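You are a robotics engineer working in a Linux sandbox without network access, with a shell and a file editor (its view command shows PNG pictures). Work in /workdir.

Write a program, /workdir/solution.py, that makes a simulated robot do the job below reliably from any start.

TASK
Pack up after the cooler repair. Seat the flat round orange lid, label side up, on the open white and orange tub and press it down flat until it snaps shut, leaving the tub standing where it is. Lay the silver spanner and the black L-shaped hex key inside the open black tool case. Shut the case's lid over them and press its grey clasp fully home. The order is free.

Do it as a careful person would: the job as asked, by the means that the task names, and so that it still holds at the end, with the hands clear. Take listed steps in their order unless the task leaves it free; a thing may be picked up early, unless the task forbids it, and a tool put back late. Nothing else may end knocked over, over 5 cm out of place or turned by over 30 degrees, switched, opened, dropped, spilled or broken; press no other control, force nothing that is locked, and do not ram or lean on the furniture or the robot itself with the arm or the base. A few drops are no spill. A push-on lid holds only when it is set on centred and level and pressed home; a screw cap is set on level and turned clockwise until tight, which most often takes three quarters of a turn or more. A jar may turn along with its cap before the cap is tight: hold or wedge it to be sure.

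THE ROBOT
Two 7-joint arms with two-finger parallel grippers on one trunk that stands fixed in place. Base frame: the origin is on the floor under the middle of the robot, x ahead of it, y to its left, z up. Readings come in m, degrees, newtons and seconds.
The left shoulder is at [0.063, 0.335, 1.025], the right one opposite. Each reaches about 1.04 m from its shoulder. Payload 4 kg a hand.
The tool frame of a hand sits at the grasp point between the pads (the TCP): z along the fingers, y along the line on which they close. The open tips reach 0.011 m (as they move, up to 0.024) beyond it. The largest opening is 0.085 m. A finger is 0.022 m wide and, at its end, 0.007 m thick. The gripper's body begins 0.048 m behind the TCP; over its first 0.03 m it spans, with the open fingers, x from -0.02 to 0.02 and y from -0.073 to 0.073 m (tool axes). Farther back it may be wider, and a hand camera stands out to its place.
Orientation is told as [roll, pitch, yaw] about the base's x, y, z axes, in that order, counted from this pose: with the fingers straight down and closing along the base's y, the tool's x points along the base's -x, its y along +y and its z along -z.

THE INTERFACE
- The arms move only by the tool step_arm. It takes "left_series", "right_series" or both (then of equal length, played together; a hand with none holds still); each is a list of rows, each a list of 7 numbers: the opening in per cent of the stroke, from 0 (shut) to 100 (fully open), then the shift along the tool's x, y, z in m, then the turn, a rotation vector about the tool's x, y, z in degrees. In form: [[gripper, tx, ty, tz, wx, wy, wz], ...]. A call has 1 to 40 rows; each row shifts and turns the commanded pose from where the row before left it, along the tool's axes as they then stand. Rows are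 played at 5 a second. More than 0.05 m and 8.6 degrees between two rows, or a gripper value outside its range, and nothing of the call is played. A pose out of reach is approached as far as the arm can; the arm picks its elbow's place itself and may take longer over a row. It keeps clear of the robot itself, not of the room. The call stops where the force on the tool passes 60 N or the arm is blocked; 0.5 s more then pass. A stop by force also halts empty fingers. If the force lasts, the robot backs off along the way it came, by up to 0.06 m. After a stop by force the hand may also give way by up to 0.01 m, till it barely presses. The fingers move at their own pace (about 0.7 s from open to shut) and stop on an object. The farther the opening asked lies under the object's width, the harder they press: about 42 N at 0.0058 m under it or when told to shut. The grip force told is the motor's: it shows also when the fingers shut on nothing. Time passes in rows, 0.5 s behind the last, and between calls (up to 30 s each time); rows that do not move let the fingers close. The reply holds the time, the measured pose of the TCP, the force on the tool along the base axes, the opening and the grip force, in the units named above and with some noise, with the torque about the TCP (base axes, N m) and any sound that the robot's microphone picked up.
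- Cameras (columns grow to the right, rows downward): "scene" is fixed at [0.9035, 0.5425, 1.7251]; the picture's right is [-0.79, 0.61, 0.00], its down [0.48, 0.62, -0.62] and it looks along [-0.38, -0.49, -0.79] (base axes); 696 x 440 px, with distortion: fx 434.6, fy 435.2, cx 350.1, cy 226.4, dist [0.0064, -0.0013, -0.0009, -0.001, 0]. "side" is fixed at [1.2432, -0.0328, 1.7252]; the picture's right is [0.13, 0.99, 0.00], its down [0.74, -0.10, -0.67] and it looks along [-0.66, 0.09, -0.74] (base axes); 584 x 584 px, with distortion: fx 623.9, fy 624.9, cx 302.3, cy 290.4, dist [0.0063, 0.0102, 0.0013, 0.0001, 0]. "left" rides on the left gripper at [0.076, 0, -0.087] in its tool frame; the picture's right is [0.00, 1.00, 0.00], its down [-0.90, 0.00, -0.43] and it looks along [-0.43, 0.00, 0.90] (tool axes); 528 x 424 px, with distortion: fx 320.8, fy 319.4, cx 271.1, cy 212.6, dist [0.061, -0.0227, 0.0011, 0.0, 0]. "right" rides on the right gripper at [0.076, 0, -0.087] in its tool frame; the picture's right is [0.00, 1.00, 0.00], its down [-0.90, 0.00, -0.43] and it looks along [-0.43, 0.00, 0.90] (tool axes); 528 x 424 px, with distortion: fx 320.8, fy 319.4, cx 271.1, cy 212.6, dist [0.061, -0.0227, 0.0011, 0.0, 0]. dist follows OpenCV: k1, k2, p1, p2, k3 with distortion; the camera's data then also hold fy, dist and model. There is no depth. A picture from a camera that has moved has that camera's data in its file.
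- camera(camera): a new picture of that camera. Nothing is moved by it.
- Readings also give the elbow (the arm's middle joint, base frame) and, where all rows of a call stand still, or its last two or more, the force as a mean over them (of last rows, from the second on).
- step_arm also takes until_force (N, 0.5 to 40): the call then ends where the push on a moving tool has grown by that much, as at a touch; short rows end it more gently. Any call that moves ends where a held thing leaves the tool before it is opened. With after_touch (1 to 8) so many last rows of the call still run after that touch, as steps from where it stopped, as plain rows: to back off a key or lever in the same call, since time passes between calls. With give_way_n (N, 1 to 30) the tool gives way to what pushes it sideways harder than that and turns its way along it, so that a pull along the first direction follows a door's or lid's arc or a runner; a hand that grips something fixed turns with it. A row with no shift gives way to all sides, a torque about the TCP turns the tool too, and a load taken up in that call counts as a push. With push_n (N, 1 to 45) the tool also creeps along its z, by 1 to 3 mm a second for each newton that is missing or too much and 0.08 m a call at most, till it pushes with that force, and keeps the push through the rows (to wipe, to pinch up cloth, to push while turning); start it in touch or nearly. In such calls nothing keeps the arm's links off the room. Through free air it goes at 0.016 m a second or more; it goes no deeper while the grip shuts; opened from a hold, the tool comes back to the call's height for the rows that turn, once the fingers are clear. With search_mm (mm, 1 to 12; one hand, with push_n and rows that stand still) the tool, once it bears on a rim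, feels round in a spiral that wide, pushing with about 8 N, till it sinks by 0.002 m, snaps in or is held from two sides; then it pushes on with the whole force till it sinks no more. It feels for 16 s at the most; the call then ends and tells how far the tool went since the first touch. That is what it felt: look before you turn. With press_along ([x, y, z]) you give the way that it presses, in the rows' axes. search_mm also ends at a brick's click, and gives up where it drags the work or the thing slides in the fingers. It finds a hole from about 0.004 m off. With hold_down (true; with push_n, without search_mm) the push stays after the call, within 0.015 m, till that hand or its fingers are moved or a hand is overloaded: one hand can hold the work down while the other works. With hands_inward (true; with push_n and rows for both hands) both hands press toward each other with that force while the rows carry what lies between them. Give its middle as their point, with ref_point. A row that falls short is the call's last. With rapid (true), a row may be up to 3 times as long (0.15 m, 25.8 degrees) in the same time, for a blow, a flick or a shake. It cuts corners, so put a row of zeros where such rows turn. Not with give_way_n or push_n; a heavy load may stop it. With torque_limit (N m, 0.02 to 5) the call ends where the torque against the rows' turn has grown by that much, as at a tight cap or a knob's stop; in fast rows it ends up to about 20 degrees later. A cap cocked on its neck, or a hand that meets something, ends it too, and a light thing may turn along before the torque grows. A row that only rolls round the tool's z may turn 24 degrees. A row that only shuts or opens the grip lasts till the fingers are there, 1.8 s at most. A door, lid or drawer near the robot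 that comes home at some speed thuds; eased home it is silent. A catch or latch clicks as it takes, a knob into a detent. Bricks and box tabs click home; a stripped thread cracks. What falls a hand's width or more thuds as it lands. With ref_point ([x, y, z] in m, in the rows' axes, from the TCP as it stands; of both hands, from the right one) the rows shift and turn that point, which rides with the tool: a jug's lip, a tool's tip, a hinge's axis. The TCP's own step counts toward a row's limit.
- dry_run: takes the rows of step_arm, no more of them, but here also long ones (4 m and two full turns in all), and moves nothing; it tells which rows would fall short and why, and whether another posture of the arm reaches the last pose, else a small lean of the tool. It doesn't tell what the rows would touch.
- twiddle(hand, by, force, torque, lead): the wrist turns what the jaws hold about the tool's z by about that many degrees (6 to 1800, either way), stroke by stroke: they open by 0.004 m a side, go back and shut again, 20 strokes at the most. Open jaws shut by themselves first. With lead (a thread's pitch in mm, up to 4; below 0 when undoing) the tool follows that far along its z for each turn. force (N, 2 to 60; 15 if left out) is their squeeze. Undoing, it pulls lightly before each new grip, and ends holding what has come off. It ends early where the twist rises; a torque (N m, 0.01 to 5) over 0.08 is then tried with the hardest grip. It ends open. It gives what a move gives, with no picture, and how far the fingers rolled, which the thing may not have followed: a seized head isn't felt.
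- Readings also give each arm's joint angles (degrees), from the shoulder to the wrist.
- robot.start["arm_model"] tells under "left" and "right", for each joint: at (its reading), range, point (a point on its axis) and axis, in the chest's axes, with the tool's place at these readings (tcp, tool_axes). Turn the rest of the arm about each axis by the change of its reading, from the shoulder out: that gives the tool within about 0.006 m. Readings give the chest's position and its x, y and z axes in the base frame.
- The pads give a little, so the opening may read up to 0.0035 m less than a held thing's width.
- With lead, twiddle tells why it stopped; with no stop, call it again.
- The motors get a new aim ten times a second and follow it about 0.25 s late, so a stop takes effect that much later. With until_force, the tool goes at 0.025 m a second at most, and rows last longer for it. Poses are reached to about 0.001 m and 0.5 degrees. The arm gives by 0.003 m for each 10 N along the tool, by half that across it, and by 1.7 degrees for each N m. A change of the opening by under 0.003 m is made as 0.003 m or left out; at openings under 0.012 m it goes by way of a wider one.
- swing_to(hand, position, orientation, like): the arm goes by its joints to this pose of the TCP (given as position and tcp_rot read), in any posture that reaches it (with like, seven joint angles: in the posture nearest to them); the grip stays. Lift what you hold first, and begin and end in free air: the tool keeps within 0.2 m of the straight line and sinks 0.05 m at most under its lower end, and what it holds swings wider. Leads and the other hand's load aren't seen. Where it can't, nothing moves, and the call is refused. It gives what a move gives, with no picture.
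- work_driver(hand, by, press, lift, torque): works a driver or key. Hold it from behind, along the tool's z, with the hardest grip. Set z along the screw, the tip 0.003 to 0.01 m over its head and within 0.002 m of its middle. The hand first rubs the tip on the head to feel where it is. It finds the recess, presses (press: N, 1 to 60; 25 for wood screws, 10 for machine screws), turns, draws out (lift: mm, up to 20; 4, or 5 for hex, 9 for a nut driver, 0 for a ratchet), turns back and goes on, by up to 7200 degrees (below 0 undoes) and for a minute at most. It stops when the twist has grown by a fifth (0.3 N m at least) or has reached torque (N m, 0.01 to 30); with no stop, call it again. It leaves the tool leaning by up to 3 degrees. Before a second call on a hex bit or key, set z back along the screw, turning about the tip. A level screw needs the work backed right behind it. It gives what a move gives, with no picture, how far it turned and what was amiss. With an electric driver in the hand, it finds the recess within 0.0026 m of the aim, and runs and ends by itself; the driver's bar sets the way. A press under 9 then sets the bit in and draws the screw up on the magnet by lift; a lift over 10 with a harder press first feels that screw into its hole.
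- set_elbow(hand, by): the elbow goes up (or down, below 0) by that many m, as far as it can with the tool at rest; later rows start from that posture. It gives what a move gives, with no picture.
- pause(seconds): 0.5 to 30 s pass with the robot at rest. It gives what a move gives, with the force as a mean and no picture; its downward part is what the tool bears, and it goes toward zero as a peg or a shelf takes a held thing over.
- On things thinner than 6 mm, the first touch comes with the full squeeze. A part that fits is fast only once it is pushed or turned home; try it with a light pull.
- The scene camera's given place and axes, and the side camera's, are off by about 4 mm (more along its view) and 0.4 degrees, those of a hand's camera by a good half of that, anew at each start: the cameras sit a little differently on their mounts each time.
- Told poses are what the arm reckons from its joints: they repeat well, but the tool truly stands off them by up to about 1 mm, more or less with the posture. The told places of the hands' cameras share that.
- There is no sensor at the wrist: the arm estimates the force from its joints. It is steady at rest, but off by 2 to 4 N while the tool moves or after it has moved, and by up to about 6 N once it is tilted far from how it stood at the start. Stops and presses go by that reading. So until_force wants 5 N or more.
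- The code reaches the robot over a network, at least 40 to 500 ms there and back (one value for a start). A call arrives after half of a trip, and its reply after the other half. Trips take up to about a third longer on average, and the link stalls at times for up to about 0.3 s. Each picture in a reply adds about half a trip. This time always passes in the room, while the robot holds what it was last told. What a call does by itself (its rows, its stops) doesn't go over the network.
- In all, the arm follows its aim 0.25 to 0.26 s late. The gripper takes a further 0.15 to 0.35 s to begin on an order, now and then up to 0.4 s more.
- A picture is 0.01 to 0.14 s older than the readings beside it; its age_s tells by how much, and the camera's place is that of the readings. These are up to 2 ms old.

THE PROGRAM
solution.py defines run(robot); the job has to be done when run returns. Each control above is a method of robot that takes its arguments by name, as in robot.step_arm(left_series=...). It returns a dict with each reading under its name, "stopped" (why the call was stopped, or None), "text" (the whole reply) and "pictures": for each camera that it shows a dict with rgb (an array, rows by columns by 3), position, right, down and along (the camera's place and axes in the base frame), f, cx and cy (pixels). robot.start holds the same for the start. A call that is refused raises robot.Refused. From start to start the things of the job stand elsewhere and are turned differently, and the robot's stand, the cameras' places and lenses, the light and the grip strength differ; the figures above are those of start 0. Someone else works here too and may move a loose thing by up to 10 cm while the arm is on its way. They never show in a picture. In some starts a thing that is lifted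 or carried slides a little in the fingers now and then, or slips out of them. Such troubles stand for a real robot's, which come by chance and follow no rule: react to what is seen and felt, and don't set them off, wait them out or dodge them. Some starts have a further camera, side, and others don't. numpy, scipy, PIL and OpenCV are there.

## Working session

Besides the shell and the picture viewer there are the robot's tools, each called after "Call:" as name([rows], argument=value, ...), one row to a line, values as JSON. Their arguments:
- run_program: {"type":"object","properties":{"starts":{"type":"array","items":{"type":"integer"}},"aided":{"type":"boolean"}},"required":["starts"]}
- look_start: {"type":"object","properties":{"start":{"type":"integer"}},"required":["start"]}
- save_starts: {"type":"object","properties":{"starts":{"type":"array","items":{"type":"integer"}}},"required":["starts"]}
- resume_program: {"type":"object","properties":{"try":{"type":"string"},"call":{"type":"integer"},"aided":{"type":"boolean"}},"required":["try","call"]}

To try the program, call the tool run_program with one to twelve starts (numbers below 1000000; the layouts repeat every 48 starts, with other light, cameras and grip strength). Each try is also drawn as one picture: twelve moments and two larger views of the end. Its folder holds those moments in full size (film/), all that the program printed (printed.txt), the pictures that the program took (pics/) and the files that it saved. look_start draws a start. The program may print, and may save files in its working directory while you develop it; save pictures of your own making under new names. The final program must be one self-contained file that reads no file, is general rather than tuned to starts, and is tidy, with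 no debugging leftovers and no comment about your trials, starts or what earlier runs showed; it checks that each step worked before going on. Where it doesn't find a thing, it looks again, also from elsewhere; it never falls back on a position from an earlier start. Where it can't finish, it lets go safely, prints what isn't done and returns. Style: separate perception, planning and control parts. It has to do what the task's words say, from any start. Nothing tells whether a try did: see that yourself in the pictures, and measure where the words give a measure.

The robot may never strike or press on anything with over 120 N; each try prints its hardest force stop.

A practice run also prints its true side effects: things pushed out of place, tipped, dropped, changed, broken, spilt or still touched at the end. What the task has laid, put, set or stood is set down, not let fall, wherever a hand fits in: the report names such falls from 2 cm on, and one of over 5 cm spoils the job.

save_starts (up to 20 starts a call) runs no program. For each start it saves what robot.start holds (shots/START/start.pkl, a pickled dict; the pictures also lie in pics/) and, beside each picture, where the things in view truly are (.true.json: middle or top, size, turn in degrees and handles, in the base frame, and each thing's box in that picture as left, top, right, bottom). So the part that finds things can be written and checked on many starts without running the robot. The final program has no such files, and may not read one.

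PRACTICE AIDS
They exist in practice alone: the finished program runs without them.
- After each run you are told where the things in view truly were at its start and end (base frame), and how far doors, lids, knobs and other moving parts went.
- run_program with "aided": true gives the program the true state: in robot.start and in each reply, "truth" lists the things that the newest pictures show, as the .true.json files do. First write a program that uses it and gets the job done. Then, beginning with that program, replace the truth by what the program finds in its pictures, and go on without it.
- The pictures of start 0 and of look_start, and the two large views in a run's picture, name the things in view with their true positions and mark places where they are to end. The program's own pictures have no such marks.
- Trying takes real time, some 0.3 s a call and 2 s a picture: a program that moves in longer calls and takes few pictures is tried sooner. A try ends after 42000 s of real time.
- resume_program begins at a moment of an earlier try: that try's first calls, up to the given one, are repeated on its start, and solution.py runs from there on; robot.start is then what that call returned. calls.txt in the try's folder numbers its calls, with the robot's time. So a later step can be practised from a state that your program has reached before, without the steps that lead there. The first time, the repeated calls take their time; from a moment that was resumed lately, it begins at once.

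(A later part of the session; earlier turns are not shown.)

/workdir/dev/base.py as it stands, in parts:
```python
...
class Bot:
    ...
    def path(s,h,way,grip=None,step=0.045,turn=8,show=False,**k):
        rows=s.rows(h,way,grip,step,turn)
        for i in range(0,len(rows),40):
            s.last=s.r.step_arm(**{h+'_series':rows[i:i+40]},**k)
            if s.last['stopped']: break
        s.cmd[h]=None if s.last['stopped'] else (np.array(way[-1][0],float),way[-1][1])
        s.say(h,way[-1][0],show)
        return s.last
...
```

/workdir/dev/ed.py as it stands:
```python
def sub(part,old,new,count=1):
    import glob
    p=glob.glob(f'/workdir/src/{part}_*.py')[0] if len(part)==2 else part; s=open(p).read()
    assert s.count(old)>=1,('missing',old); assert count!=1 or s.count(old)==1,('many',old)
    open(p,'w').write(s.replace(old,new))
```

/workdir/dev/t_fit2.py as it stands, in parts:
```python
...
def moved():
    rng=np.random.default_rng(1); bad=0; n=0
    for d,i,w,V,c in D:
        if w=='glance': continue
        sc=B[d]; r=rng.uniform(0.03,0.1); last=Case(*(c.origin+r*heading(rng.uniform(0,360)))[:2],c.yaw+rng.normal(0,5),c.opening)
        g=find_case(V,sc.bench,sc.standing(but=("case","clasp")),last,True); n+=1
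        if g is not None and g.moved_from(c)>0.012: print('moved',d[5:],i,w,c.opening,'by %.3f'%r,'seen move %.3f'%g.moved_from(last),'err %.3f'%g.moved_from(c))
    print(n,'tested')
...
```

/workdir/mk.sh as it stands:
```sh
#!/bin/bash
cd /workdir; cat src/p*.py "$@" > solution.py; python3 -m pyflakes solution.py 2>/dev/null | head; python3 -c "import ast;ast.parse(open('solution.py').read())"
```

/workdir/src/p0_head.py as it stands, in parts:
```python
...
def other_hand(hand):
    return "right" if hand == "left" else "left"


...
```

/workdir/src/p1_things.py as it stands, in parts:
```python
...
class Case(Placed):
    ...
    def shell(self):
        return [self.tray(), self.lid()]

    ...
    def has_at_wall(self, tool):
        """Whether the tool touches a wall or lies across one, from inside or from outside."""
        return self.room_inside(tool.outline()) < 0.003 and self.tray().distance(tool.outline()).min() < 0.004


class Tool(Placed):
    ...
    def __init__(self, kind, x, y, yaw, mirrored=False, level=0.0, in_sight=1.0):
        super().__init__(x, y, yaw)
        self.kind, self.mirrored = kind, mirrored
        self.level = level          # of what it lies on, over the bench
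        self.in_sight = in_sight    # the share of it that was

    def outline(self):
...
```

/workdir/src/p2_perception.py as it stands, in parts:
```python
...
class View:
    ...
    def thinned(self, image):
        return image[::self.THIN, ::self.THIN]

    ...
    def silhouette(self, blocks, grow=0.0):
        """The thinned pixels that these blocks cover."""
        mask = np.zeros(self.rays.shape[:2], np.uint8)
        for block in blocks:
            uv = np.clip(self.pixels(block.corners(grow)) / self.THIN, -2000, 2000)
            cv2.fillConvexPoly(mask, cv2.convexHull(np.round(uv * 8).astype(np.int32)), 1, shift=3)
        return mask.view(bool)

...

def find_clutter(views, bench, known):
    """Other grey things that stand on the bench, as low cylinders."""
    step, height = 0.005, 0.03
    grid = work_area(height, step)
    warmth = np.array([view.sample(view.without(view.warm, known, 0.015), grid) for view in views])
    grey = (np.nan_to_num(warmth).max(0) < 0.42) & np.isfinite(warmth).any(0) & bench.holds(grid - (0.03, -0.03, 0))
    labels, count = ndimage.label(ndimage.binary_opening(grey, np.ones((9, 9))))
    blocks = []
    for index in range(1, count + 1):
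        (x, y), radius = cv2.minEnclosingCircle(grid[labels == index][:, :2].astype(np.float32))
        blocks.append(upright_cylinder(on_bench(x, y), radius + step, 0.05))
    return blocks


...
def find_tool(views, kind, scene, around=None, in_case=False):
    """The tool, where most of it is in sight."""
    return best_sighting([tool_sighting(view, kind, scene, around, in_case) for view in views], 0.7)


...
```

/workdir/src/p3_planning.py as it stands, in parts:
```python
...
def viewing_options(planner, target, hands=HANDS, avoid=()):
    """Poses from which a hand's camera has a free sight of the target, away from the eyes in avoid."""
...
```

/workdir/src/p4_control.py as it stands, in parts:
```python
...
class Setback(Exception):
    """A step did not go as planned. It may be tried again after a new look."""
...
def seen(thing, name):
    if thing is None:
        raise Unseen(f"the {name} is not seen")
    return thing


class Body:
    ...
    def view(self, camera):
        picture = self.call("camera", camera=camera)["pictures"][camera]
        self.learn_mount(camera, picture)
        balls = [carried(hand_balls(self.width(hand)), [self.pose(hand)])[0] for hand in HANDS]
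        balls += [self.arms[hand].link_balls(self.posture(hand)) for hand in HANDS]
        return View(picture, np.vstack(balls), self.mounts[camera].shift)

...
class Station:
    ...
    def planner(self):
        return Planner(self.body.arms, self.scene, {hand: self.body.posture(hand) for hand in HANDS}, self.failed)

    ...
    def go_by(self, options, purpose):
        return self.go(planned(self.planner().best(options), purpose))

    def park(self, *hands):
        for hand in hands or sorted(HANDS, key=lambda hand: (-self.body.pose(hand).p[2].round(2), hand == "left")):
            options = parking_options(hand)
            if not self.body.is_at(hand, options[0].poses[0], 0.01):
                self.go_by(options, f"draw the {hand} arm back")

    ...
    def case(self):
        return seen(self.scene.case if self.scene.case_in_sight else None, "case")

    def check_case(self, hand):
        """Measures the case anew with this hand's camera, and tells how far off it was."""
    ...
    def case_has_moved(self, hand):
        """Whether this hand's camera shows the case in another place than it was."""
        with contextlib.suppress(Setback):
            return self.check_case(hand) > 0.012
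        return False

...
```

```bash
cd /workdir && sed -n 1,400p src/p4*.py
```

```text
# ================================================================ control

class Setback(Exception):
    """A step did not go as planned. It may be tried again after a new look."""


class Unseen(Setback):
    """A thing that is needed is not in the pictures."""


def planned(plan, purpose):
    if plan is None:
        raise Setback(f"no way to {purpose}")
    return plan


def seen(thing, name):
    if thing is None:
        raise Unseen(f"the {name} is not seen")
    return thing


class Body:
    """The robot's arms, grippers and cameras, with the last readings and each hand's aim."""
    FAST, BRISK, SLOW, CREEPING = 0.035, 0.018, 0.008, 0.003    # metres a row

    def __init__(self, robot):
        self.robot, self.readings, self.sounds = robot, robot.start, []
        self.arms = {hand: Arm(robot.start, hand) for hand in HANDS}
        self.aims = {hand: self.pose(hand) for hand in HANDS}
        self.openings = dict.fromkeys(HANDS, STROKE)
        self.fixed_cameras = [name for name in robot.start["pictures"] if name not in HANDS]
        self.mounts = defaultdict(lambda: Mount(np.zeros(3), 0.55))     # as told, until a picture shows better
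        for camera, picture in robot.start["pictures"].items():
            self.learn_mount(camera, picture)

    def pose(self, hand):
        turned = Rotation.from_euler("xyz", self.readings[hand + "_tcp_rot"], degrees=True)
        return Pose(np.array(self.readings[hand + "_position"]), turned.as_matrix() @ FINGERS_DOWN)

    def posture(self, hand):
        return np.radians(self.readings[hand + "_joint angles"])

    def width(self, hand):
        return self.readings[hand + "_grip_width"]

    def force(self, hand):
        return np.array(self.readings[hand + "_wrist_force"])

    def is_at(self, hand, goal, slack=0.004):
        pose = self.pose(hand)
        return np.linalg.norm(goal.p - pose.p) < slack and np.linalg.norm(turn_between(pose.R, goal.R)) < 500 * slack

    def learn_mount(self, camera, picture):
        if camera in HANDS and self.width(camera) > STROKE - 0.001 and self.mounts[camera].quality < 0.75:
            self.mounts[camera] = max(self.mounts[camera], find_mount(picture), key=lambda mount: mount.quality)

    def view(self, camera):
        picture = self.call("camera", camera=camera)["pictures"][camera]
        self.learn_mount(camera, picture)
        balls = [carried(hand_balls(self.width(hand)), [self.pose(hand)])[0] for hand in HANDS]
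        balls += [self.arms[hand].link_balls(self.posture(hand)) for hand in HANDS]
        return View(picture, np.vstack(balls), self.mounts[camera].shift)

    def call(self, control, **arguments):
        try:
            return getattr(self.robot, control)(**arguments)
        except self.robot.Refused as refusal:
            raise Setback(f"{control} was refused: {refusal}") from None

    def note(self, reply):
        self.readings = reply
        self.sounds += re.findall(r"heard: (\w+)", reply["text"])

    def series(self, hand, way):
        """Rows that lead through these poses with the hand's present opening."""
        grip = 100 * self.openings[hand] / STROKE
        return [[float(x) for x in (grip, *(b.p - a.p) @ a.R, *turn_between(a.R, b.R))] for a, b in zip(way, way[1:])]

    def play(self, hand, way, **how):
        """Plays the way's rows, and tells whether they ran to their end."""
        rows = self.series(hand, way)
        for first in range(0, len(rows), 40):
            self.note(self.call("step_arm", **{hand + "_series": rows[first:first + 40]}, **how))
            if self.readings["stopped"]:
                self.aims[hand] = self.pose(hand)
                return False
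        self.aims[hand] = way[-1]
        return True

    def can_follow(self, hand, poses):
        """Asks the robot whether the arm reaches all along this way from where it stands."""
        rows = self.series(hand, traced([self.aims[hand], *poses], 0.15, 30))
        return "fall short" not in self.call("dry_run", **{hand + "_series": rows[:40]})["text"]

    def follow(self, hand, poses, pace, **how):
        """Goes through the poses, and tells whether nothing stopped the hand."""
        return self.play(hand, traced([self.aims[hand], *poses], pace, min(8.0, 300 * pace)), **how)

    def move(self, hand, poses, pace=FAST):
        """A move through free air, which has to arrive."""
        for slack in (0.002, 0.005):
            if not self.follow(hand, poses, pace):
                raise Setback(f"the {hand} hand was stopped: {self.readings['stopped']}")
            if self.is_at(hand, poses[-1], slack):
                return
            self.aims[hand], poses, pace = self.pose(hand), poses[-1:], self.SLOW
        raise Setback(f"the {hand} hand fell short")

    def feel(self, hand, goal, force=6):
        """Goes gently toward the goal, and tells whether it touched something on the way."""
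        return not self.follow(hand, [goal], self.CREEPING, until_force=force)

    def press(self, hand, direction, force, rows=6, **how):
        """Presses on the spot, and tells whether the arm could keep the force up."""
        along = (direction @ self.pose(hand).R).tolist()
        kept = self.play(hand, [self.aims[hand]] * (rows + 1), push_n=force, press_along=along, **how)
        self.aims[hand] = self.pose(hand)
        return kept

    def ease_off(self, hand, shift):
        """Leaves a thing that the hand has pressed on, without sliding along it."""
        self.follow(hand, [shifted(self.aims[hand], shift)], self.SLOW)
        self.aims[hand] = self.pose(hand)

    def grip(self, hand, opening):
        if opening != self.openings[hand]:
            self.openings[hand] = opening
            self.play(hand, [self.aims[hand]] * 3)

    def swing(self, hand, goal, like):
        orientation = Rotation.from_matrix(goal.R @ FINGERS_DOWN).as_euler("xyz", degrees=True)
        self.note(self.call("swing_to", hand=hand, position=goal.p.tolist(), orientation=orientation.tolist(),
                            like=np.degrees(like).tolist()))
        if self.readings["stopped"]:
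            self.aims[hand] = self.pose(hand)
            raise Setback(f"the {hand} arm was stopped: {self.readings['stopped']}")
        self.aims[hand] = goal

    def travel(self, plan):
        """Goes to the plan's first pose by the plan's route."""
        hand, goal = plan.hand, plan.poses[0]
        if plan.load is None:
            self.grip(hand, STROKE)
        if plan.route is None:
            self.move(hand, [goal], self.FAST if plan.load is None else self.BRISK)
        else:
            for q in plan.route[:-1]:
                self.swing(hand, self.arms[hand].forward(q)[0], q)
            self.swing(hand, goal, plan.route[-1])


class Station:
    """The robot at the bench: it looks, keeps the scene up to date, and takes its hands to places."""
    VIEWPOINTS = ([("left", 0.44, 0.0)],
                  [("left", 0.58, 0.15), ("left", 0.36, 0.55), ("right", 0.58, -0.15), ("right", 0.4, -0.62)])

    def __init__(self, robot):
        self.body, self.scene = Body(robot), Scene()
        self.at_work = {}   # for each hand, the plan to whose start it went last
        self.failed = []    # plans that ended in a setback; others are preferred
        self.searched = []  # places from which a tool was sought in vain

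    def planner(self):
        return Planner(self.body.arms, self.scene, {hand: self.body.posture(hand) for hand in HANDS}, self.failed)

    def go(self, plan):
        """Takes the hand to the plan's start, in a posture from which it can carry the plan out."""
        body, hand = self.body, plan.hand
        self.at_work.pop(hand, None)
        if plan.route is None and not body.can_follow(hand, plan.poses):
            planner = self.planner()
            planner.find_route(plan, planner.other_arm(hand))
        try:
            planned(plan if plan.route or body.can_follow(hand, plan.poses[:1]) else None, f"turn the {hand} arm")
            body.travel(plan)
        except Setback:
            self.failed.append(plan)
            raise
        if len(plan.poses) > 1:
            self.at_work[hand] = plan
        return plan

    def go_by(self, options, purpose):
        return self.go(planned(self.planner().best(options), purpose))

    def park(self, *hands):
        for hand in hands or sorted(HANDS, key=lambda hand: (-self.body.pose(hand).p[2].round(2), hand == "left")):
            options = parking_options(hand)
            if not self.body.is_at(hand, options[0].poses[0], 0.01):
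                self.go_by(options, f"draw the {hand} arm back")

    def withdraw(self):
        """After a setback: the hands let go and leave by the way they came."""
        body = self.body
        for hand, plan in list(self.at_work.items()):
            self.failed.append(plan)
            with contextlib.suppress(Setback):
                if not body.is_at(hand, plan.poses[0], 0.02):
                    if body.width(hand) > body.openings[hand] + 0.002:
                        body.grip(hand, min(body.width(hand) + 0.015, STROKE))
                    body.ease_off(hand, -0.035 * body.pose(hand).R[:, 2])
                    body.move(hand, plan.poses[:1], body.BRISK)
        self.at_work.clear()

    @contextlib.contextmanager
    def forgiving(self, is_done):
        """A setback that comes when the step's aim is met only makes the hands withdraw."""
        try:
            yield
        except Setback:
            if not is_done():
                raise
            self.withdraw()

    def glance(self):
        """Looks over the bench from where the hands are parked."""
        self.park()
        self.take_in([self.body.view(hand) for hand in HANDS])

    def survey(self, thorough=False):
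        """Looks over the bench from more places."""
        body, scene = self.body, self.scene
        self.park()
        views = [body.view(hand) for hand in HANDS]
        for hand, x, y in self.VIEWPOINTS[0] + self.VIEWPOINTS[1] * thorough:
            self.park(other_hand(hand))
            plan = self.planner().best([Option(0, hand, [survey_pose(y, x)], STROKE)])
            if plan:
                views.append(body.view(self.go(plan).hand))
        self.park()
        if thorough:
            views += [body.view(camera) for camera in body.fixed_cameras]
        scene.bench = seen(scene.bench or find_bench(views), "bench")
        scene.cooler = scene.cooler or find_cooler(views, scene.bench)
        self.take_in(views)
        scene.clutter = find_clutter(views, scene.bench, scene.standing())

    def take_in(self, views):
        scene = self.scene
        others = scene.standing(but=("case", "clasp", "tub", "lid"))
        case = find_case(views, scene.bench, others, scene.case) or find_case(views, scene.bench, others)
        if case:
            scene.move_case(case)
        scene.case_in_sight = case is not None
        scene.lid = find_lid(views, scene)
        if not scene.lid_is_on_tub():
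            scene.tub = find_tub(views, scene)
        elif scene.tub is None or level_gap(scene.tub, scene.lid) > 0.03:
            scene.tub = on_bench(*scene.lid[:2], TUB_HEIGHT)
        known = scene.standing()
        scene.clutter = [block for block in scene.clutter if all(thing.distance(block.centre) > 0.02 for thing in known)]
        tools = [find_tool(views, kind, scene) for kind in TOOLS if kind not in scene.stowed]
        scene.tools = {tool.kind: tool for tool in tools if tool}

    def case(self):
        return seen(self.scene.case if self.scene.case_in_sight else None, "case")

    def check_case(self, hand):
        """Measures the case anew with this hand's camera, and tells how far off it was."""
        scene, before = self.scene, self.scene.case
        case = find_case([self.body.view(hand)], scene.bench, scene.standing(but=("case", "clasp")), before, True)
        if case is None:
            raise Setback("the case is not seen from close by")
        scene.move_case(case)
        return case.moved_from(before)

    def confirm_case(self, hand):
        """The last look before the hand goes to the case."""
        if self.check_case(hand) > 0.02:
            raise Setback("the case is not where it was")
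        self.scene.case_handled = True

    def case_has_moved(self, hand):
        """Whether this hand's camera shows the case in another place than it was."""
        with contextlib.suppress(Setback):
            return self.check_case(hand) > 0.012
        return False

    def look_for(self, kind):
        """The tool, sought from a new side where it was last held, and in the case."""
        place = self.scene.last_held.get(kind, self.case().at(0.02, 0, 0))
        plan = self.go_by(viewing_options(self.planner(), place, avoid=self.searched), f"look for the {kind.name}")
        view = self.body.view(plan.hand)
        self.park(plan.hand)
        tool = find_stray_tool(view, kind, self.scene, place)
        if tool is None:
            self.searched.append(view.eye)
        return tool


# ---------------------------------------------------------------- the tools

def holds(body, hand, width):
    return max(width - 0.004, 0.003) < body.width(hand) < width + 0.004


def pick_tool(station, tool, plan):
    """Takes the tool up, and gives it as it lay and the pose in which it was gripped."""
    body, hand, kind = station.body, station.go(plan).hand, tool.kind
    found = find_tool([body.view(hand)], kind, station.scene, tool.origin, in_case=tool.level > 0)
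    if found and kind is SPANNER:
        found = found.put(found.origin, tool.yaw + wrapped(found.yaw - tool.yaw, 180) - found.yaw)
    if found is None or found.moved_from(tool) > 0.02:
        raise Setback(f"the {kind.name} is not where it was")
    grip = tool_grip_pose(found, plan.lean, plan.side)
    body.grip(hand, plan.opening)
    body.move(hand, [backed_off(grip, 0.02)], body.BRISK)
    if body.feel(hand, grip, 8) and not body.is_at(hand, grip, 0.002):
        raise Setback(f"the fingers met something over the {kind.name}")
    body.follow(hand, [shifted(grip, -0.004 * UP)], body.CREEPING)     # or the fingers ride up as they shut
    body.grip(hand, 0)
    if holds(body, hand, kind.grip_width):
        body.move(hand, [lifted_tool(found, grip)], body.SLOW)
    if not holds(body, hand, kind.grip_width):
        raise Setback(f"the {kind.name} is not in the fingers")
    del station.at_work[hand]
    return found, grip


def carry_tool(station, hand, tool, grip, placing):
    """Takes the lifted tool to over its place, while the other hand's camera watches the case."""
    body, watcher = station.body, other_hand(hand)
    station.case_has_moved(watcher)
    for _ in range(3):
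        planner = station.planner()
        plans = itertools.islice(planner.plans(placing(planner, station.scene, hand, tool, grip)), 8)
        plan = next((plan for plan in plans if body.can_follow(hand, plan.poses[1:])), None)
        body.move(hand, planned(plan, f"lay the {tool.kind.name} down").poses[1:-3])
        if not station.case_has_moved(watcher):
            return plan
    raise Setback("the case does not stay put")


def lay_tool(body, plan, kind):
    hand, (*_, down, over, away) = plan.hand, plan.poses
    body.move(hand, [shifted(down, 0.02 * UP)], body.BRISK)
    if not holds(body, hand, kind.grip_width):
        raise Setback(f"the {kind.name} has slipped out")
    if body.feel(hand, down, 8) and not body.is_at(hand, down, 0.012):
        body.move(hand, [over], body.BRISK)
        raise Setback(f"the {kind.name} met something on its way down")
    body.grip(hand, plan.opening)
    body.move(hand, [over, away], body.BRISK)
    return plan.laid


def transfer_tool(station, tool, plan, placing):
    """Picks the tool up and lays it down by one of placing's options; if that fails, on the bench."""
    body, hand, kind = station.body, plan.hand, tool.kind
    tool, grip = pick_tool(station, tool, plan)
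    try:
        return lay_tool(body, carry_tool(station, hand, tool, grip, placing), kind)
    except Setback:
        if holds(body, hand, kind.grip_width):
            lay_tool(body, carry_tool(station, hand, tool, grip, relay_options), kind)
        raise
    finally:
        station.scene.last_held[kind] = on_bench(*body.pose(hand).p[:2])


def rake_tool(station, tool, plan):
    body, hand, (_, above, down, drawn, *away) = station.body, station.go(plan).hand, plan.poses
    found = find_tool([body.view(hand)], tool.kind, station.scene, tool.origin)
    if found is None or level_gap(found.origin, tool.origin) > 0.008:
        raise Setback(f"the {tool.kind.name} is not where it was")
    body.grip(hand, plan.opening)
    body.move(hand, [above], body.BRISK)
    body.feel(hand, down)
    body.follow(hand, [drawn], body.SLOW, until_force=12)
    body.move(hand, away, body.BRISK)


def free_tool(station, tool, plan):
    """Draws the tool away from what hems it in, with a finger tip."""
    body, hand, (_, down, drawn, *away) = station.body, station.go(plan).hand, plan.poses
    body.grip(hand, 0)
    come_down_on(body, hand, down, tool.kind.name, 0.015)
    station.scene.last_held[tool.kind] = tool.origin + drawn.p - down.p
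    body.follow(hand, [shifted(body.aims[hand], drawn.p - down.p)], 0.006, push_n=12,
                press_along=(-UP @ down.R).tolist())
    body.aims[hand] = body.pose(hand)
    body.move(hand, away, body.BRISK)


def check_stowed(station, hand, laid):
    """Looks at the tool that has just been laid in the case."""
    body, scene, kind = station.body, station.scene, laid.kind
    body.grip(hand, STROKE)
    case_moved = station.case_has_moved(hand)
    tool = find_tool([body.view(hand)], kind, scene, laid.origin, in_case=True) or (None if case_moved else laid)
    print("in case:", kind.name, case_moved, tool and (tool.origin - laid.origin).round(3))
    if tool is None or scene.case.has_at_wall(tool):
        raise Setback(f"the {kind.name} does not lie flat in the case")
    return tool


def bring_within_reach(station, tool):
```

```bash
cd /workdir && sed -n 401,720p src/p4*.py; cat src/p5*.py; cat dev/trace.py dev/x_drop.py dev/ed.py
```

```text
    """Moves a tool that cannot be taken to the case from where it lies."""
    scene, planner = station.scene, station.planner()
    if not (tool.level or scene.case.has_at_wall(tool)):
        relay = plan_tool_transfer(planner, scene, tool, relay_options)
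        if relay:
            return transfer_tool(station, tool, relay, relay_options)
        rake = planner.best(raking_options(planner, scene, tool))
        if rake:
            return rake_tool(station, tool, rake)
    free_tool(station, tool, planned(planner.best(freeing_options(planner, scene, tool)), f"reach the {tool.kind.name}"))


def stow_tool(station, kind):
    """Lays the tool in the case, or else brings it to where that can be done; tells whether it is in."""
    scene, case = station.scene, station.case()
    tool = seen(scene.tools.get(kind) or station.look_for(kind), kind.name)
    plan = None if case.has_at_wall(tool) else plan_tool_transfer(station.planner(), scene, tool, stowing_options)
    if plan:
        scene.stowed[kind] = check_stowed(station, plan.hand, transfer_tool(station, tool, plan, stowing_options))
    elif tool.level and not case.has_at_wall(tool):
        scene.stowed[kind] = tool
    else:
        bring_within_reach(station, tool)
    return kind in scene.stowed


# ---------------------------------------------------------------- the case

def shut_case(station):
    """Takes the lid's edge loosely between the fingers and eases it down."""
    body, scene = station.body, station.scene
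    plan = station.go_by(lowering_options(scene.case), "reach the case's lid")
    hand, (_, astride, *arc, sliding_off, away) = plan.hand, plan.poses
    station.confirm_case(hand)
    body.grip(hand, plan.opening)
    body.move(hand, [backed_off(astride, 0.035)], body.BRISK)
    if body.feel(hand, astride, 8):
        raise Setback("the fingers met the case's lid")
    body.move(hand, arc, 0.006)
    body.move(hand, [sliding_off], body.CREEPING)
    body.move(hand, [away], body.BRISK)
    scene.case.opening = 0


def come_down_on(body, hand, pose, name, slack=0.005):
    """The finger tips feel for a top, which they should find in this pose."""
    body.move(hand, [shifted(pose, 0.016 * UP)], body.BRISK)
    body.feel(hand, shifted(pose, -0.01 * UP))
    if abs(body.pose(hand).p[2] - pose.p[2]) > slack:
        raise Setback(f"the {name} is not felt where it should be")


def draw_along(body, hand, shift, depth):
    """The finger tips bear on what they touch, by aiming this deep into it, and slide it."""
    bearing = shifted(body.pose(hand), -depth * UP)
    drawn = shifted(bearing, shift + 0.003 * unit(shift))   # the arm lags under the drag
    body.follow(hand, [bearing, drawn], 0.006)
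    return drawn


def drag_case(station, shift):
    body, scene = station.body, station.scene
    plan = station.go_by(case_drag_options(station.planner(), station.case(), shift), "slide the case")
    hand, down = plan.hand, plan.poses[2]
    station.confirm_case(hand)
    body.grip(hand, plan.opening)
    come_down_on(body, hand, down, "shut case", 0.007)
    draw_along(body, hand, shift, 0.012)
    scene.move_case(Case(*(scene.case.origin + shift)[:2], scene.case.yaw, 0))
    scene.case_handled = True
    body.ease_off(hand, 0.04 * UP)
    body.move(hand, plan.poses[-1:], body.BRISK)


def hold_case(station, pinch):
    """The other hand bears on the shut lid, so that the case stays put when its clasp is pressed."""
    body = station.body
    plan = station.go(planned(plan_holding(station.planner(), pinch, station.scene.case), "hold the case"))
    body.grip(plan.hand, 0)
    come_down_on(body, plan.hand, plan.poses[-1], "shut case")
    station.scene.case_handled = True
    for force in (38, 30, 24):      # as hard as the arm can in this posture
        body.press(plan.hand, -UP, force - 12)
        if body.press(plan.hand, -UP, force, hold_down=True):
            return plan
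    raise Setback("the case cannot be held down")


def raise_flap(body, case, pinch):
    """Pinches the flap lightly and swings it up, unless it stands up already."""
    hand = pinch.hand
    above, beside, *arc = clasp_lift(case, pinch.lean, pinch.side)
    body.grip(hand, PINCH_OPENING)
    body.move(hand, [above], body.BRISK)
    if body.feel(hand, beside, 8):
        raise Setback("the fingers met something over the clasp")
    body.grip(hand, Case.FLAP_WIDTH - 0.0025)
    if body.width(hand) > Case.FLAP_WIDTH + 0.004:
        raise Setback("the fingers hold something wider than the clasp")
    if body.width(hand) > Case.FLAP_WIDTH - 0.002:
        body.follow(hand, arc, 0.002)
    body.grip(hand, PINCH_OPENING)


def press_clasp(body, case, pinch):
    """Presses ever harder on the raised flap, until it clicks or the case slides off."""
    hand, ahead = pinch.hand, case.axes[:, 0]
    before = clasp_push(case, pinch.lean, pinch.side)
    body.move(hand, [shifted(before, 0.006 * ahead)], body.SLOW)
    body.grip(hand, 0)
    body.feel(hand, shifted(before, -0.04 * ahead), 8)
    if pinch.lean < 0:      # the tips' edge bears on the flap: higher up it has more leverage
        body.ease_off(hand, 0.006 * ahead)
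        higher = shifted(body.aims[hand], (before.p[2] + 0.009 - body.aims[hand].p[2]) * UP)
        body.move(hand, [higher], body.SLOW)
        body.feel(hand, shifted(higher, -0.015 * ahead), 8)
    for force in (13, 19, 25, 31, 38, 45):
        if "click" in body.sounds or (before.p - body.pose(hand).p) @ ahead > 0.06:
            break
        body.press(hand, unit(-ahead - 0.25 * UP), force)
    print("clasp force", force)
    body.ease_off(hand, 0.04 * unit(ahead + 0.25 * UP))
    body.move(hand, pinch.poses[:1], body.BRISK)


def close_clasp(station):
    """Does the next thing toward a clasped case, and tells whether the clasp has clicked home."""
    body, scene = station.body, station.scene
    if station.case().opening > 0:
        shut_case(station)
        return False
    shift = planned(plan_case_shift(station.planner(), scene), "reach the clasp")
    if shift.any():
        drag_case(station, shift)
        return False
    pinch = station.go(planned(plan_clasping(station.planner(), scene.case), "reach the clasp"))
    station.confirm_case(pinch.hand)
    hold = hold_case(station, pinch)
    station.confirm_case(pinch.hand)
    body.sounds.clear()
    with station.forgiving(lambda: "click" in body.sounds):
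        raise_flap(body, scene.case, pinch)
        press_clasp(body, scene.case, pinch)
        body.ease_off(hold.hand, 0.05 * UP)
        body.move(hold.hand, hold.poses[:1], body.BRISK)
    if "click" not in body.sounds:
        raise Setback("the clasp did not click")
    return True


def put_case_back(station):
    """Slides the case back if the robot has moved it, and tells whether it was seen in its place."""
    shift = station.scene.case_home - station.case().origin
    if np.linalg.norm(shift) < 0.02:
        return True
    drag_case(station, shift)
    return False


# ---------------------------------------------------------------- the orange lid

def slide_lid(station):
    """Draws the lid with a finger tip until its rim juts over the bench's edge."""
    body, scene = station.body, station.scene
    goal = planned(plan_lid_slide(station.planner(), scene), "take the lid")
    plan = station.go_by(stroke_options(station.planner(), [scene.lid, goal], ("lid", "bench")), "slide the lid")
    hand, R = plan.hand, plan.poses[0].R
    for _ in range(4):
        view = body.view(hand)
        lid = find_lid([view], scene, [LID_HEIGHT], scene.lid)
        if lid is None or level_gap(lid, scene.lid) > 0.025:
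            raise Setback("the lid is not where it was")
        scene.lid, scene.bench = lid, find_bench_edge(view, scene.bench, goal)
        if abs(scene.bench.depth(lid) - OVER_EDGE) < 0.005 and level_gap(lid, goal) < 0.02:
            return station.park(hand)
        goal = goal - (scene.bench.depth(goal) - OVER_EDGE) * scene.bench.axes[:, 0]
        body.grip(hand, 0)
        come_down_on(body, hand, tip_on(lid, R), "lid")
        drawn = draw_along(body, hand, goal - lid, 0.003)
        body.move(hand, [shifted(drawn, 0.02 * UP), backed_off(drawn, 0.12)], body.BRISK)
        body.grip(hand, STROKE)
        scene.lid = goal
    raise Setback("the lid does not follow the finger")


def take_lid(station):
    """Takes the jutting lid by its rim; gives the plan, and the lid's place in the hand's axes."""
    body, scene = station.body, station.scene
    plan = station.go(planned(plan_lid_grip(station.planner(), scene.bench, scene.lid, scene.tub), "take the lid"))
    hand, (_, grip, *lifted) = plan.hand, plan.poses
    body.grip(hand, plan.opening)
    if body.feel(hand, grip, 8):
        raise Setback("the fingers met something at the lid")
    body.grip(hand, 0)
    if not holds(body, hand, LID_HEIGHT):
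        raise Setback("the lid is not in the fingers")
    body.move(hand, lifted, body.SLOW)
    in_hand, scene.lid = (scene.lid - grip.p) @ grip.R, None
    return plan, in_hand


def see_held_lid(station, hand, in_hand, view):
    """The lid's place in the hand's axes as this picture shows it, or None."""
    pose = station.body.pose(hand)
    expected = pose.p + pose.R @ in_hand
    lid = find_lid([view], station.scene, [expected[2] - BENCH], expected)
    return None if lid is None else (lid - pose.p) @ pose.R


def bring_lid(station, hand, in_hand):
    """Brings the lid beside the tub, where the other hand's camera sees both; gives them and the picture."""
    body, scene, watcher = station.body, station.scene, other_hand(hand)
    R, eyes = body.aims[hand].R, []
    for _ in range(4):
        plan = station.go_by(lid_place_options(hand, scene.tub, in_hand, R), "bring the lid to the tub")
        station.go(planned(plan_watching(station.planner(), plan, scene.tub, eyes), "watch the lid"))
        view = body.view(watcher)
        held, tub = see_held_lid(station, hand, in_hand, view), find_tub([view], scene)
        if held is None or tub is None:
            eyes.append(view.eye)
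        elif level_gap(tub, scene.tub) < 0.02:
            return held, tub, view
        else:
            in_hand, scene.tub = held, tub
        station.park(watcher)
    raise Setback("lid and tub are not seen side by side")


def lower_lid(station, hand, in_hand):
    """Lowers the lid onto the tub's rim, watched all the way; gives the tub and the poses that follow."""
    body = station.body
    in_hand, tub, first_view = bring_lid(station, hand, in_hand)
    R = body.aims[hand].R
    body.move(hand, lid_place_poses(tub, in_hand, R)[1:2], body.SLOW)
    held = see_held_lid(station, hand, in_hand, body.view(other_hand(hand)))
    in_hand = in_hand if held is None else held
    hover, above, laid, *rest = lid_place_poses(tub, in_hand, R)
    body.move(hand, [above], body.SLOW)
    body.feel(hand, laid, 8)
    hiding = [lid_block(pose.p + R @ in_hand) for pose in (hover, laid)]
    tub_stands = looks_unchanged(first_view, body.view(other_hand(hand)), tub_block(tub), hiding)
    if not (tub_stands and holds(body, hand, LID_HEIGHT)):
        body.move(hand, [above, shifted(hover, 0.02 * UP)], body.SLOW)
        raise Setback("the lid has slipped out" if tub_stands else "the tub is not where it was")
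    return tub, rest


def return_lid(station, taking, in_hand):
    """Lays the held lid back on the bench's edge."""
    hand, way_back = taking.hand, taking.poses[:0:-1]
    station.park(other_hand(hand))
    station.go_by([Option(0, hand, way_back, LID_OPENING, ("bench",), load=lid_load(in_hand))], "put the lid back")
    station.body.move(hand, way_back[1:], station.body.SLOW)
    station.at_work[hand] = taking


def lay_lid(station):
    """Carries the lid to the tub, lays it on the rim and pushes it on into its seat."""
    body, scene = station.body, station.scene
    taking, in_hand = take_lid(station)
    hand = taking.hand
    try:
        tub, (clear, before, pushed, away) = lower_lid(station, hand, in_hand)
    except Setback:
        if holds(body, hand, LID_HEIGHT):
            return_lid(station, taking, in_hand)
        raise
    body.grip(hand, LID_OPENING)
    body.move(hand, [clear], body.SLOW)
    body.grip(hand, 0)
    body.move(hand, [before], body.SLOW)
    body.follow(hand, [pushed], 0.002, until_force=10)
    body.move(hand, [before, away], body.SLOW)
    lid = seen(find_lid([body.view(other_hand(hand))], scene, [LID_ON_TUB], tub), "lid")
    print("lid off", (lid - tub).round(4))
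    if level_gap(lid, tub) > 0.03:
        raise Setback("the lid is not on the tub")
    scene.lid = scene.tub + lid - tub
    station.park(other_hand(hand), hand)


def press_lid(station):
    """A finger tip draws the loose lid to the tub's middle, if it is not there, and presses it until it snaps."""
    body, scene = station.body, station.scene
    to_middle = (scene.tub - scene.lid) * (1, 1, 0)
    plan = station.go_by(stroke_options(station.planner(), [scene.lid], ("lid", "tub")), "press the lid")
    hand, R = plan.hand, plan.poses[0].R
    lid = find_lid([body.view(hand)], scene, [LID_ON_TUB], scene.lid)
    if lid is None or level_gap(lid, scene.lid) > 0.02:
        raise Setback("the tub is not where it was")
    body.sounds.clear()
    with station.forgiving(lambda: "snap" in body.sounds):
        body.grip(hand, 0)
        come_down_on(body, hand, tip_on(lid + to_middle, R), "lid", 0.008)
        if np.linalg.norm(to_middle) > 0.003:
            draw_along(body, hand, to_middle, 0.003)
        for force in (15, 22, 28, 33, 39, 45):
            if not body.press(hand, -UP, force) or "snap" in body.sounds:
                break
        print("pressed", force, body.sounds)
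        body.ease_off(hand, 0.04 * UP)
        body.move(hand, plan.poses[-2:], body.BRISK)
    if "snap" not in body.sounds:
        raise Setback("the lid did not snap")


def seal_tub(station):
    """Puts the lid on the tub, if it is not there, and snaps it shut."""
    seen(station.scene.lid, "lid")
    seen(station.scene.tub, "tub")
    if not station.scene.lid_is_on_tub():
        slide_lid(station)
        lay_lid(station)
    press_lid(station)
    return True


# ================================================================ the job

TRIES, ROUNDS = 7, 2


def carry_out(station, step):
    """Repeats a step, each time after a new look, until it tells that it is done."""
    search = station.scene.bench is None
    for tried in range(TRIES):
        try:
            if search:
                station.survey(thorough=tried > 0)
            else:
                station.glance()
            search = False
            if step(station):
                return True
        except Setback as setback:
            print(f"setback: {setback}")
            search = search or isinstance(setback, Unseen)
            station.withdraw()
    return False


Step = namedtuple("Step", "action needs if_undone")

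STOW_SPANNER = Step(lambda station: stow_tool(station, SPANNER), (), "the spanner is not in the case")
STOW_HEX_KEY = Step(lambda station: stow_tool(station, HEX_KEY), (), "the hex key is not in the case")
CLOSE_CASE = Step(close_clasp, (STOW_SPANNER, STOW_HEX_KEY), "the case is not shut and clasped")
SEAL_TUB = Step(seal_tub, (), "the lid is not snapped onto the tub")


def run(robot):
    station = Station(robot)
    undone, case_in_place = [STOW_SPANNER, STOW_HEX_KEY, CLOSE_CASE, SEAL_TUB], True
    for step in undone * ROUNDS:
        if step in undone and not any(needed in undone for needed in step.needs):
            if carry_out(station, step.action):
                undone.remove(step)
            if step is CLOSE_CASE:
                case_in_place = carry_out(station, put_case_back)
    with contextlib.suppress(Setback):
        station.park()
    faults = [step.if_undone for step in undone] + ["the case is not back in its place"] * (not case_in_place)
    print("not done: " + "; ".join(faults) if faults else "done")


# ---- development tracing
import json as _json, pickle as _pickle, time as _time, traceback as _tb, sys as _sys
_log=open('trace.txt','w'); _views=[]; _T={}; _n=[0]
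def _where():
    return '<'.join([f.name for f in _tb.extract_stack()[:-2] if f.name not in('play','follow','run','<module>','attempt','_run','_run_code','_run_module_as_main')][::-1][:3])
def _brief(reply):
    o=''
    for t in reply.get('truth',[]):
        k=t['name']+(' body' if t['name']=='tool case' and 'top' not in t else ''); v=[t.get(x) for x in('centre','yaw','tilt','now') if x in t]
        if k not in _T or str(_T[k][0])!=str(v): o+=f' | {k[-9:]} {v}'.replace(', ',' ')
        _T[k]=(v,t)
    return o
_note=Body.note
def _traced_note(self,reply):
    old=self.readings; _note(self,reply); _n[0]+=1
    h=max(HANDS,key=lambda h:np.abs(np.subtract(reply[h+'_joint angles'],old[h+'_joint angles'])).sum()+1000*abs(reply[h+'_grip_width']-old[h+'_grip_width']))
    print(_n[0],f"{reply['clock']:.0f}",_where(),h[0],reply[h+'_position'],'F',reply[h+'_wrist_force'],'w',reply[h+'_grip_width'],(reply['stopped'] or '')[:70],re.findall(r'heard: .*',reply['text']) or '',_brief(reply),file=_log,flush=True)
Body.note=_traced_note
_vinit=View.__init__
def _traced_view(self,camera):
    real=self.robot; got=[]
    class Spy:
        Refused=real.Refused
        def camera(s,**k): got.append(real.camera(**k)); return got[0]
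    def init(v,picture,*a): _vinit(v,picture,*a); got[1:]=a[:1]
    self.robot=Spy(); View.__init__=init
    try: v=_view(self,camera)
    finally: self.robot=real; View.__init__=_vinit
    _n[0]+=1; print(_n[0],'VIEW',len(_views),camera,_where(),_brief(got[0]),file=_log,flush=True)
    _views.append(dict(call=_n[0],camera=camera,where=_where(),balls=got[1],eye=v.eye,truth={k:x[1] for k,x in _T.items()},seen=[t['name'] for t in got[0].get('truth',[])])); _pickle.dump(_views,open('views.pkl','wb'))
    return v
_view=Body.view; Body.view=_traced_view
def _show(x):
    if isinstance(x,Placed): return f"{x.origin[:2].round(4)} {wrapped(x.yaw):.1f} {getattr(x,'opening','')}"
    if isinstance(x,Mount): return f'{(x.shift*1000).round(1)} {x.quality:.2f}'
    if isinstance(x,Option): return f"{x.hand} {x.cost:.2f} "+str({k:np.round(v,2).tolist() for k,v in vars(x).items() if k in('leans','lean','side','back','tip')})
    return str(np.round(x,4)) if isinstance(x,np.ndarray) else str(x)[:80]
def _spy(name):
    f=globals()[name]
    def g(*a,**k):
        t=_time.process_time(); r=f(*a,**k); print('     ',name,_show(r),f'{_time.process_time()-t:.1f}s',file=_log,flush=True); return r
    globals()[name]=g
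for _f in [n for n in list(globals()) if n.startswith(('find_','plan_')) and n not in('find_border','find_circle')]: _spy(_f)
def _plain(x):
    if isinstance(x,(Placed,Block,Scene)): return ('obj',type(x).__name__,_plain(vars(x)))
    if isinstance(x,ToolKind): return ('kind',x.name)
    if isinstance(x,dict): return ('dict',[(_plain(k),_plain(v)) for k,v in x.items()])
    if isinstance(x,list): return [_plain(v) for v in x]
    return x
_withdraw=Station.withdraw; _dumps=[]
def _traced_withdraw(self):
    print('      SETBACK',len(_dumps),_sys.exc_info()[1],file=_log,flush=True)
    _dumps.append((_plain(self.scene),{h:self.body.posture(h) for h in HANDS})); _pickle.dump(_dumps,open('scenes.pkl','wb')); _withdraw(self)
Station.withdraw=_traced_withdraw


# ---- experiment: let tools go over the case's walls, then recover
def run(robot):
    station=Station(robot); body=station.body; scene=station.scene; station.survey()
    specs=[(SPANNER,0.02,90),(SPANNER,-0.025,70),(SPANNER,0.006,0),(HEX_KEY,0.02,90),(HEX_KEY,-0.015,-80),(HEX_KEY,0.008,0)]
    for kind,off,angle in specs:
        try:
            station.glance(); case=scene.case
            tool=scene.stowed.pop(kind,None) or scene.tools[kind]
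            side=np.sign(case.axes[1,1])*-1
            if abs(case.axes[1,1])>0.7: target=case.at(0.02,side*(0.125+off),0); along=case.yaw
            else: target=case.at(0.094+off,0.05,0); along=case.yaw+90
            def placing(planner,scene,hand,tool,grip):
                return tool_place_options(planner,scene,hand,tool,grip,target[None],0.03,lambda o,yaw:np.array([0.0 if abs(wrapped(yaw-along-angle,180))<=7.5 else np.inf]))
            plan=planned(plan_tool_transfer(station.planner(),scene,tool,placing),'test'); hand=plan.hand
            tool,grip=pick_tool(station,tool,plan); carry_tool(station,hand,tool,grip,placing); body.grip(hand,0.04)
            scene.last_held[kind]=on_bench(*body.pose(hand).p[:2])
            t=[t for t in body.readings['truth'] if t['name']==kind.name]
            print('DROP',kind.name,off,angle,[(((np.array(x['centre'])-case.origin)@case.axes).round(3),round(wrapped(x['yaw']-case.yaw)),x.get('tilt')) for x in t])
            print('  ->',carry_out(station,lambda s:stow_tool(s,kind)))
        except (Setback,KeyError) as e: print('test failed',repr(e)); station.withdraw()
    station.park()
def sub(part,old,new,count=1):
    import glob
    p=glob.glob(f'/workdir/src/{part}_*.py')[0] if len(part)==2 else part; s=open(p).read()
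    assert s.count(old)>=1,('missing',old); assert count!=1 or s.count(old)==1,('many',old)
    open(p,'w').write(s.replace(old,new))
```

```bash
cd /workdir && cat > tmp/e8.py <<'EOF'
import sys; sys.path.insert(0,'dev')
from ed import sub
sub('p2','''def find_clutter(views, bench, known):''','''def has_left(before, after, blocks):
    """Whether, of two pictures from one place, the later one shows wood where a black thing stood."""
    change = after.thinned(after.tint - before.tint)[after.silhouette(blocks) & (before.thinned(before.tint) < 0.5)]
    return np.sum(change > 0.45) > 10 + 0.03 * len(change)


def find_clutter(views, bench, known):''')
sub('p4','''    def case_has_moved(self, hand):
        """Whether this hand's camera shows the case in another place than it was."""
        with contextlib.suppress(Setback):
            return self.check_case(hand) > 0.012
        return False
''','''    def case_has_left(self):
        """Whether the fixed cameras show that the case has left its place since they were last asked."""
        before, self.overviews = self.overviews, [self.body.view(camera) for camera in self.body.fixed_cameras]
        return any(has_left(*pair, self.scene.case.shell()) for pair in zip(before, self.overviews))

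    def track_case(self, free_hand):
        """Keeps track of the case while the other hand is at work, and tells whether it has moved."""
        if not self.case_has_left():
            return False
        self.go_by(viewing_options(self.planner(), self.scene.case.origin, [free_hand]), "look at the case")
        try:
            return self.check_case(free_hand) > 0.012
        finally:
            self.park(free_hand)
''')
sub('p4','''        self.searched = []  # places from which a tool was sought in vain
''','''        self.searched = []  # places from which a tool was sought in vain
        self.overviews = []     # the fixed cameras' last pictures of the case
''')
sub('p4','''    """Takes the lifted tool to over its place, while the other hand's camera watches the case."""
    body, watcher = station.body, other_hand(hand)
    station.case_has_moved(watcher)
''','''    """Takes the lifted tool to over its place, and on to a new one if the case is moved meanwhile."""
    body = station.body
    station.track_case(other_hand(hand))
''')
sub('p4','''        if not station.case_has_moved(watcher):''','''        if not station.track_case(other_hand(hand)):''')
sub('p4','''    case_moved = station.case_has_moved(hand)
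    tool = find_tool([body.view(hand)], kind, scene, laid.origin, in_case=True) or (None if case_moved else laid)
    print("in case:", kind.name, case_moved, tool and (tool.origin - laid.origin).round(3))
    if tool is None or scene.case.has_at_wall(tool):
''','''    if station.case_has_left():
        raise Setback("the case is not where it was")
    tool = find_tool([body.view(hand)], kind, scene, laid.origin, in_case=True) or laid
    print("in case:", kind.name, tool is laid, (tool.origin - laid.origin).round(3))
    if scene.case.has_at_wall(tool):
''')
sub('p4','''    scene, case = station.scene, station.case()
    tool = seen(scene.tools.get(kind) or''','''    scene, case = station.scene, station.case()
    station.case_has_left()
    tool = seen(scene.tools.get(kind) or''')
sub('p1','''        self.in_sight = in_sight    # the share of it that was
''','''        self.in_sight = in_sight    # the share of it that the picture showed
''')
EOF
python3 tmp/e8.py && cat >> dev/trace.py <<'EOF'
_hl=has_left
def has_left(before,after,blocks):
    c=after.thinned(after.tint-before.tint)[after.silhouette(blocks)&(before.thinned(before.tint)<0.5)]
    print('      has_left',int(np.sum(c>0.45)),int(np.isfinite(c).sum()),len(c),file=_log,flush=True); return _hl(before,after,blocks)
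EOF
./mk.sh dev/trace.py dev/x_drop.py
```

```text
(no output)
```

Call:
run_program(starts=[9], aided=true)

```text
start 9: the program ran to its end; ended at 897 s after 688 calls; force stops 0; side effects: tool case was pushed out of place; spanner was let fall 3 cm into its place; picture: runs/029_start9/film.png
truly, at the start (base frame, m): hand cleaner tub middle [0.639, 0.303, 0.925], turned 69.0 degrees; spanner middle [0.53, -0.403, 0.883], turned -30.0 degrees; tool case top [0.535, 0.025, 0.884], turned -148.0 degrees; hex key middle [0.441, -0.28, 0.882], turned 17.0 degrees; tool case lid middle [0.626, 0.081, 1.01], turned to 92.1 degrees (shut 0.0, open 105.0); tool case clasp middle [0.435, -0.037, 0.889], turned to 75.0 degrees (shut 0.0, open 75.0); tool case middle [0.523, 0.038, 0.893], turned -148.0 degrees
truly, at the end (base frame, m): hand cleaner tub middle [0.639, 0.303, 0.925], turned 69.0 degrees; spanner middle [0.633, 0.059, 0.898], turned -133.0 degrees; tool case top [0.565, 0.153, 0.884], turned -133.0 degrees; hex key middle [0.617, 0.069, 0.885], turned -62.0 degrees; tool case lid middle [0.634, 0.227, 1.01], turned to 88.8 degrees (shut 0.0, open 105.0); tool case clasp middle [0.486, 0.067, 0.889], turned to 75.0 degrees (shut 0.0, open 75.0)
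truly, parts that move: tool case lid turns from 0 (shut) to 105 (open) degrees: 92.1 at the start, 88.8 to 105 on the way, 88.8 at the end; tool case clasp turns from 0 (shut) to 75 (open) degrees: 75 at the start, 75 to 75 on the way, 75 at the end; cooler latch turns from 0 (shut) to 90 (open) degrees: -0 at the start, -0 to -0 on the way, -0 at the end; plain end carrying handle turns from 0 (shut) to 168 (open) degrees: -0 at the start, -0 to -0 on the way, -0 at the end; cooler lid turns from 0 (shut) to 100 (open) degrees: -0 at the start, -0 to -0 on the way, -0 at the end
)), np.float64(0.59)), ((array([0.01 , 0.119, 0.   ]), -88, np.float64(0.54)), np.float64(0.52))]
  -> False
DROP spanner -0.025 70 [(array([0.017, 0.09 , 0.021]), 69, 10)]
stray [(None, 0.0), ((array([0.015, 0.089, 0.   ]), -112, np.float64(0.72)), np.float64(0.71))]
stray [(None, 0.0), ((array([0.013, 0.006, 0.   ]), -110, np.float64(1.0)), np.float64(0.98))]
in case: spanner False [0.001 0.    0.   ]
  -> True
DROP spanner 0.006 0 [(array([0.016, 0.118, 0.019]), 1, 8)]
stray [(None, 0.0), ((array([0.013, 0.111, 0.   ]), -175, np.float64(0.53)), np.float64(0.46))]
setback: no way to reach the spanner
stray [(None, 0.0), ((array([0.02 , 0.114, 0.   ]), -174, np.float64(0.28)), np.float64(0.27))]
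setback: the spanner is not seen
setback: no way to reach the spanner
stray [(None, 0.0), ((array([0.079, 0.115, 0.   ]), -177, np.float64(0.33)), np.float64(0.3))]
setback: no way to reach the spanner
stray [(None, 0.0), ((array([-0.025,  0.115,  0.   ]), 173, np.float64(0.46)), np.float64(0.36))]
setback: no way to reach the spanner
stray [(None, 0.0), ((array([0.047, 0.111, 0.   ]), 177, np.float64(0.67)), np.float64(0.55))]
setback: no way to reach the spanner
stray [(None, 0.0), ((array([0.08 , 0.113, 0.   ]), -177, np.float64(0.46)), np.float64(0.43))]
setback: no way to reach the spanner
  -> False
DROP hex key 0.02 90 [(array([0.039, 0.149, 0.021]), 65, 156)]
stray [((array([0.037, 0.157, 0.   ]), 57, np.float64(0.67)), np.float64(0.58)), ((array([0.017, 0.103, 0.   ]), -12, np.float64(1.0)), np.float64(0.34))]
in case: hex key False [-0.003 -0.001  0.   ]
  -> True
DROP hex key -0.015 -80 [(array([0.012, 0.103, 0.005]), 76, 75)]
stray [(None, 0.0), ((array([0.06 , 0.107, 0.   ]), 179, np.float64(0.78)), np.float64(0.63))]
stray [(None, 0.0), ((array([0.054, 0.104, 0.   ]), 178, np.float64(0.78)), np.float64(0.61))]
stray [(None, 0.0), ((array([0.01 , 0.063, 0.   ]), 71, np.float64(1.0)), np.float64(0.53))]
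setback: the hex key is not seen
stray [(None, 0.0), ((array([0.053, 0.104, 0.   ]), 178, np.float64(0.81)), np.float64(0.64))]
stray [(None, 0.0), ((array([0.061, 0.102, 0.   ]), 172, np.float64(0.74)), np.float64(0.59))]
stray [(None, 0.0), ((array([0.009, 0.063, 0.   ]), 71, np.float64(1.0)), np.float64(0.61))]
setback: the hex key is not seen
stray [(None, 0.0), ((array([0.04 , 0.106, 0.   ]), -4, np.float64(0.72)), np.float64(0.6))]
setback: no way to reach the hex key
  -> False
test failed KeyError(<<run_path>.ToolKind object at 0x7ff0a7f55950>)
```

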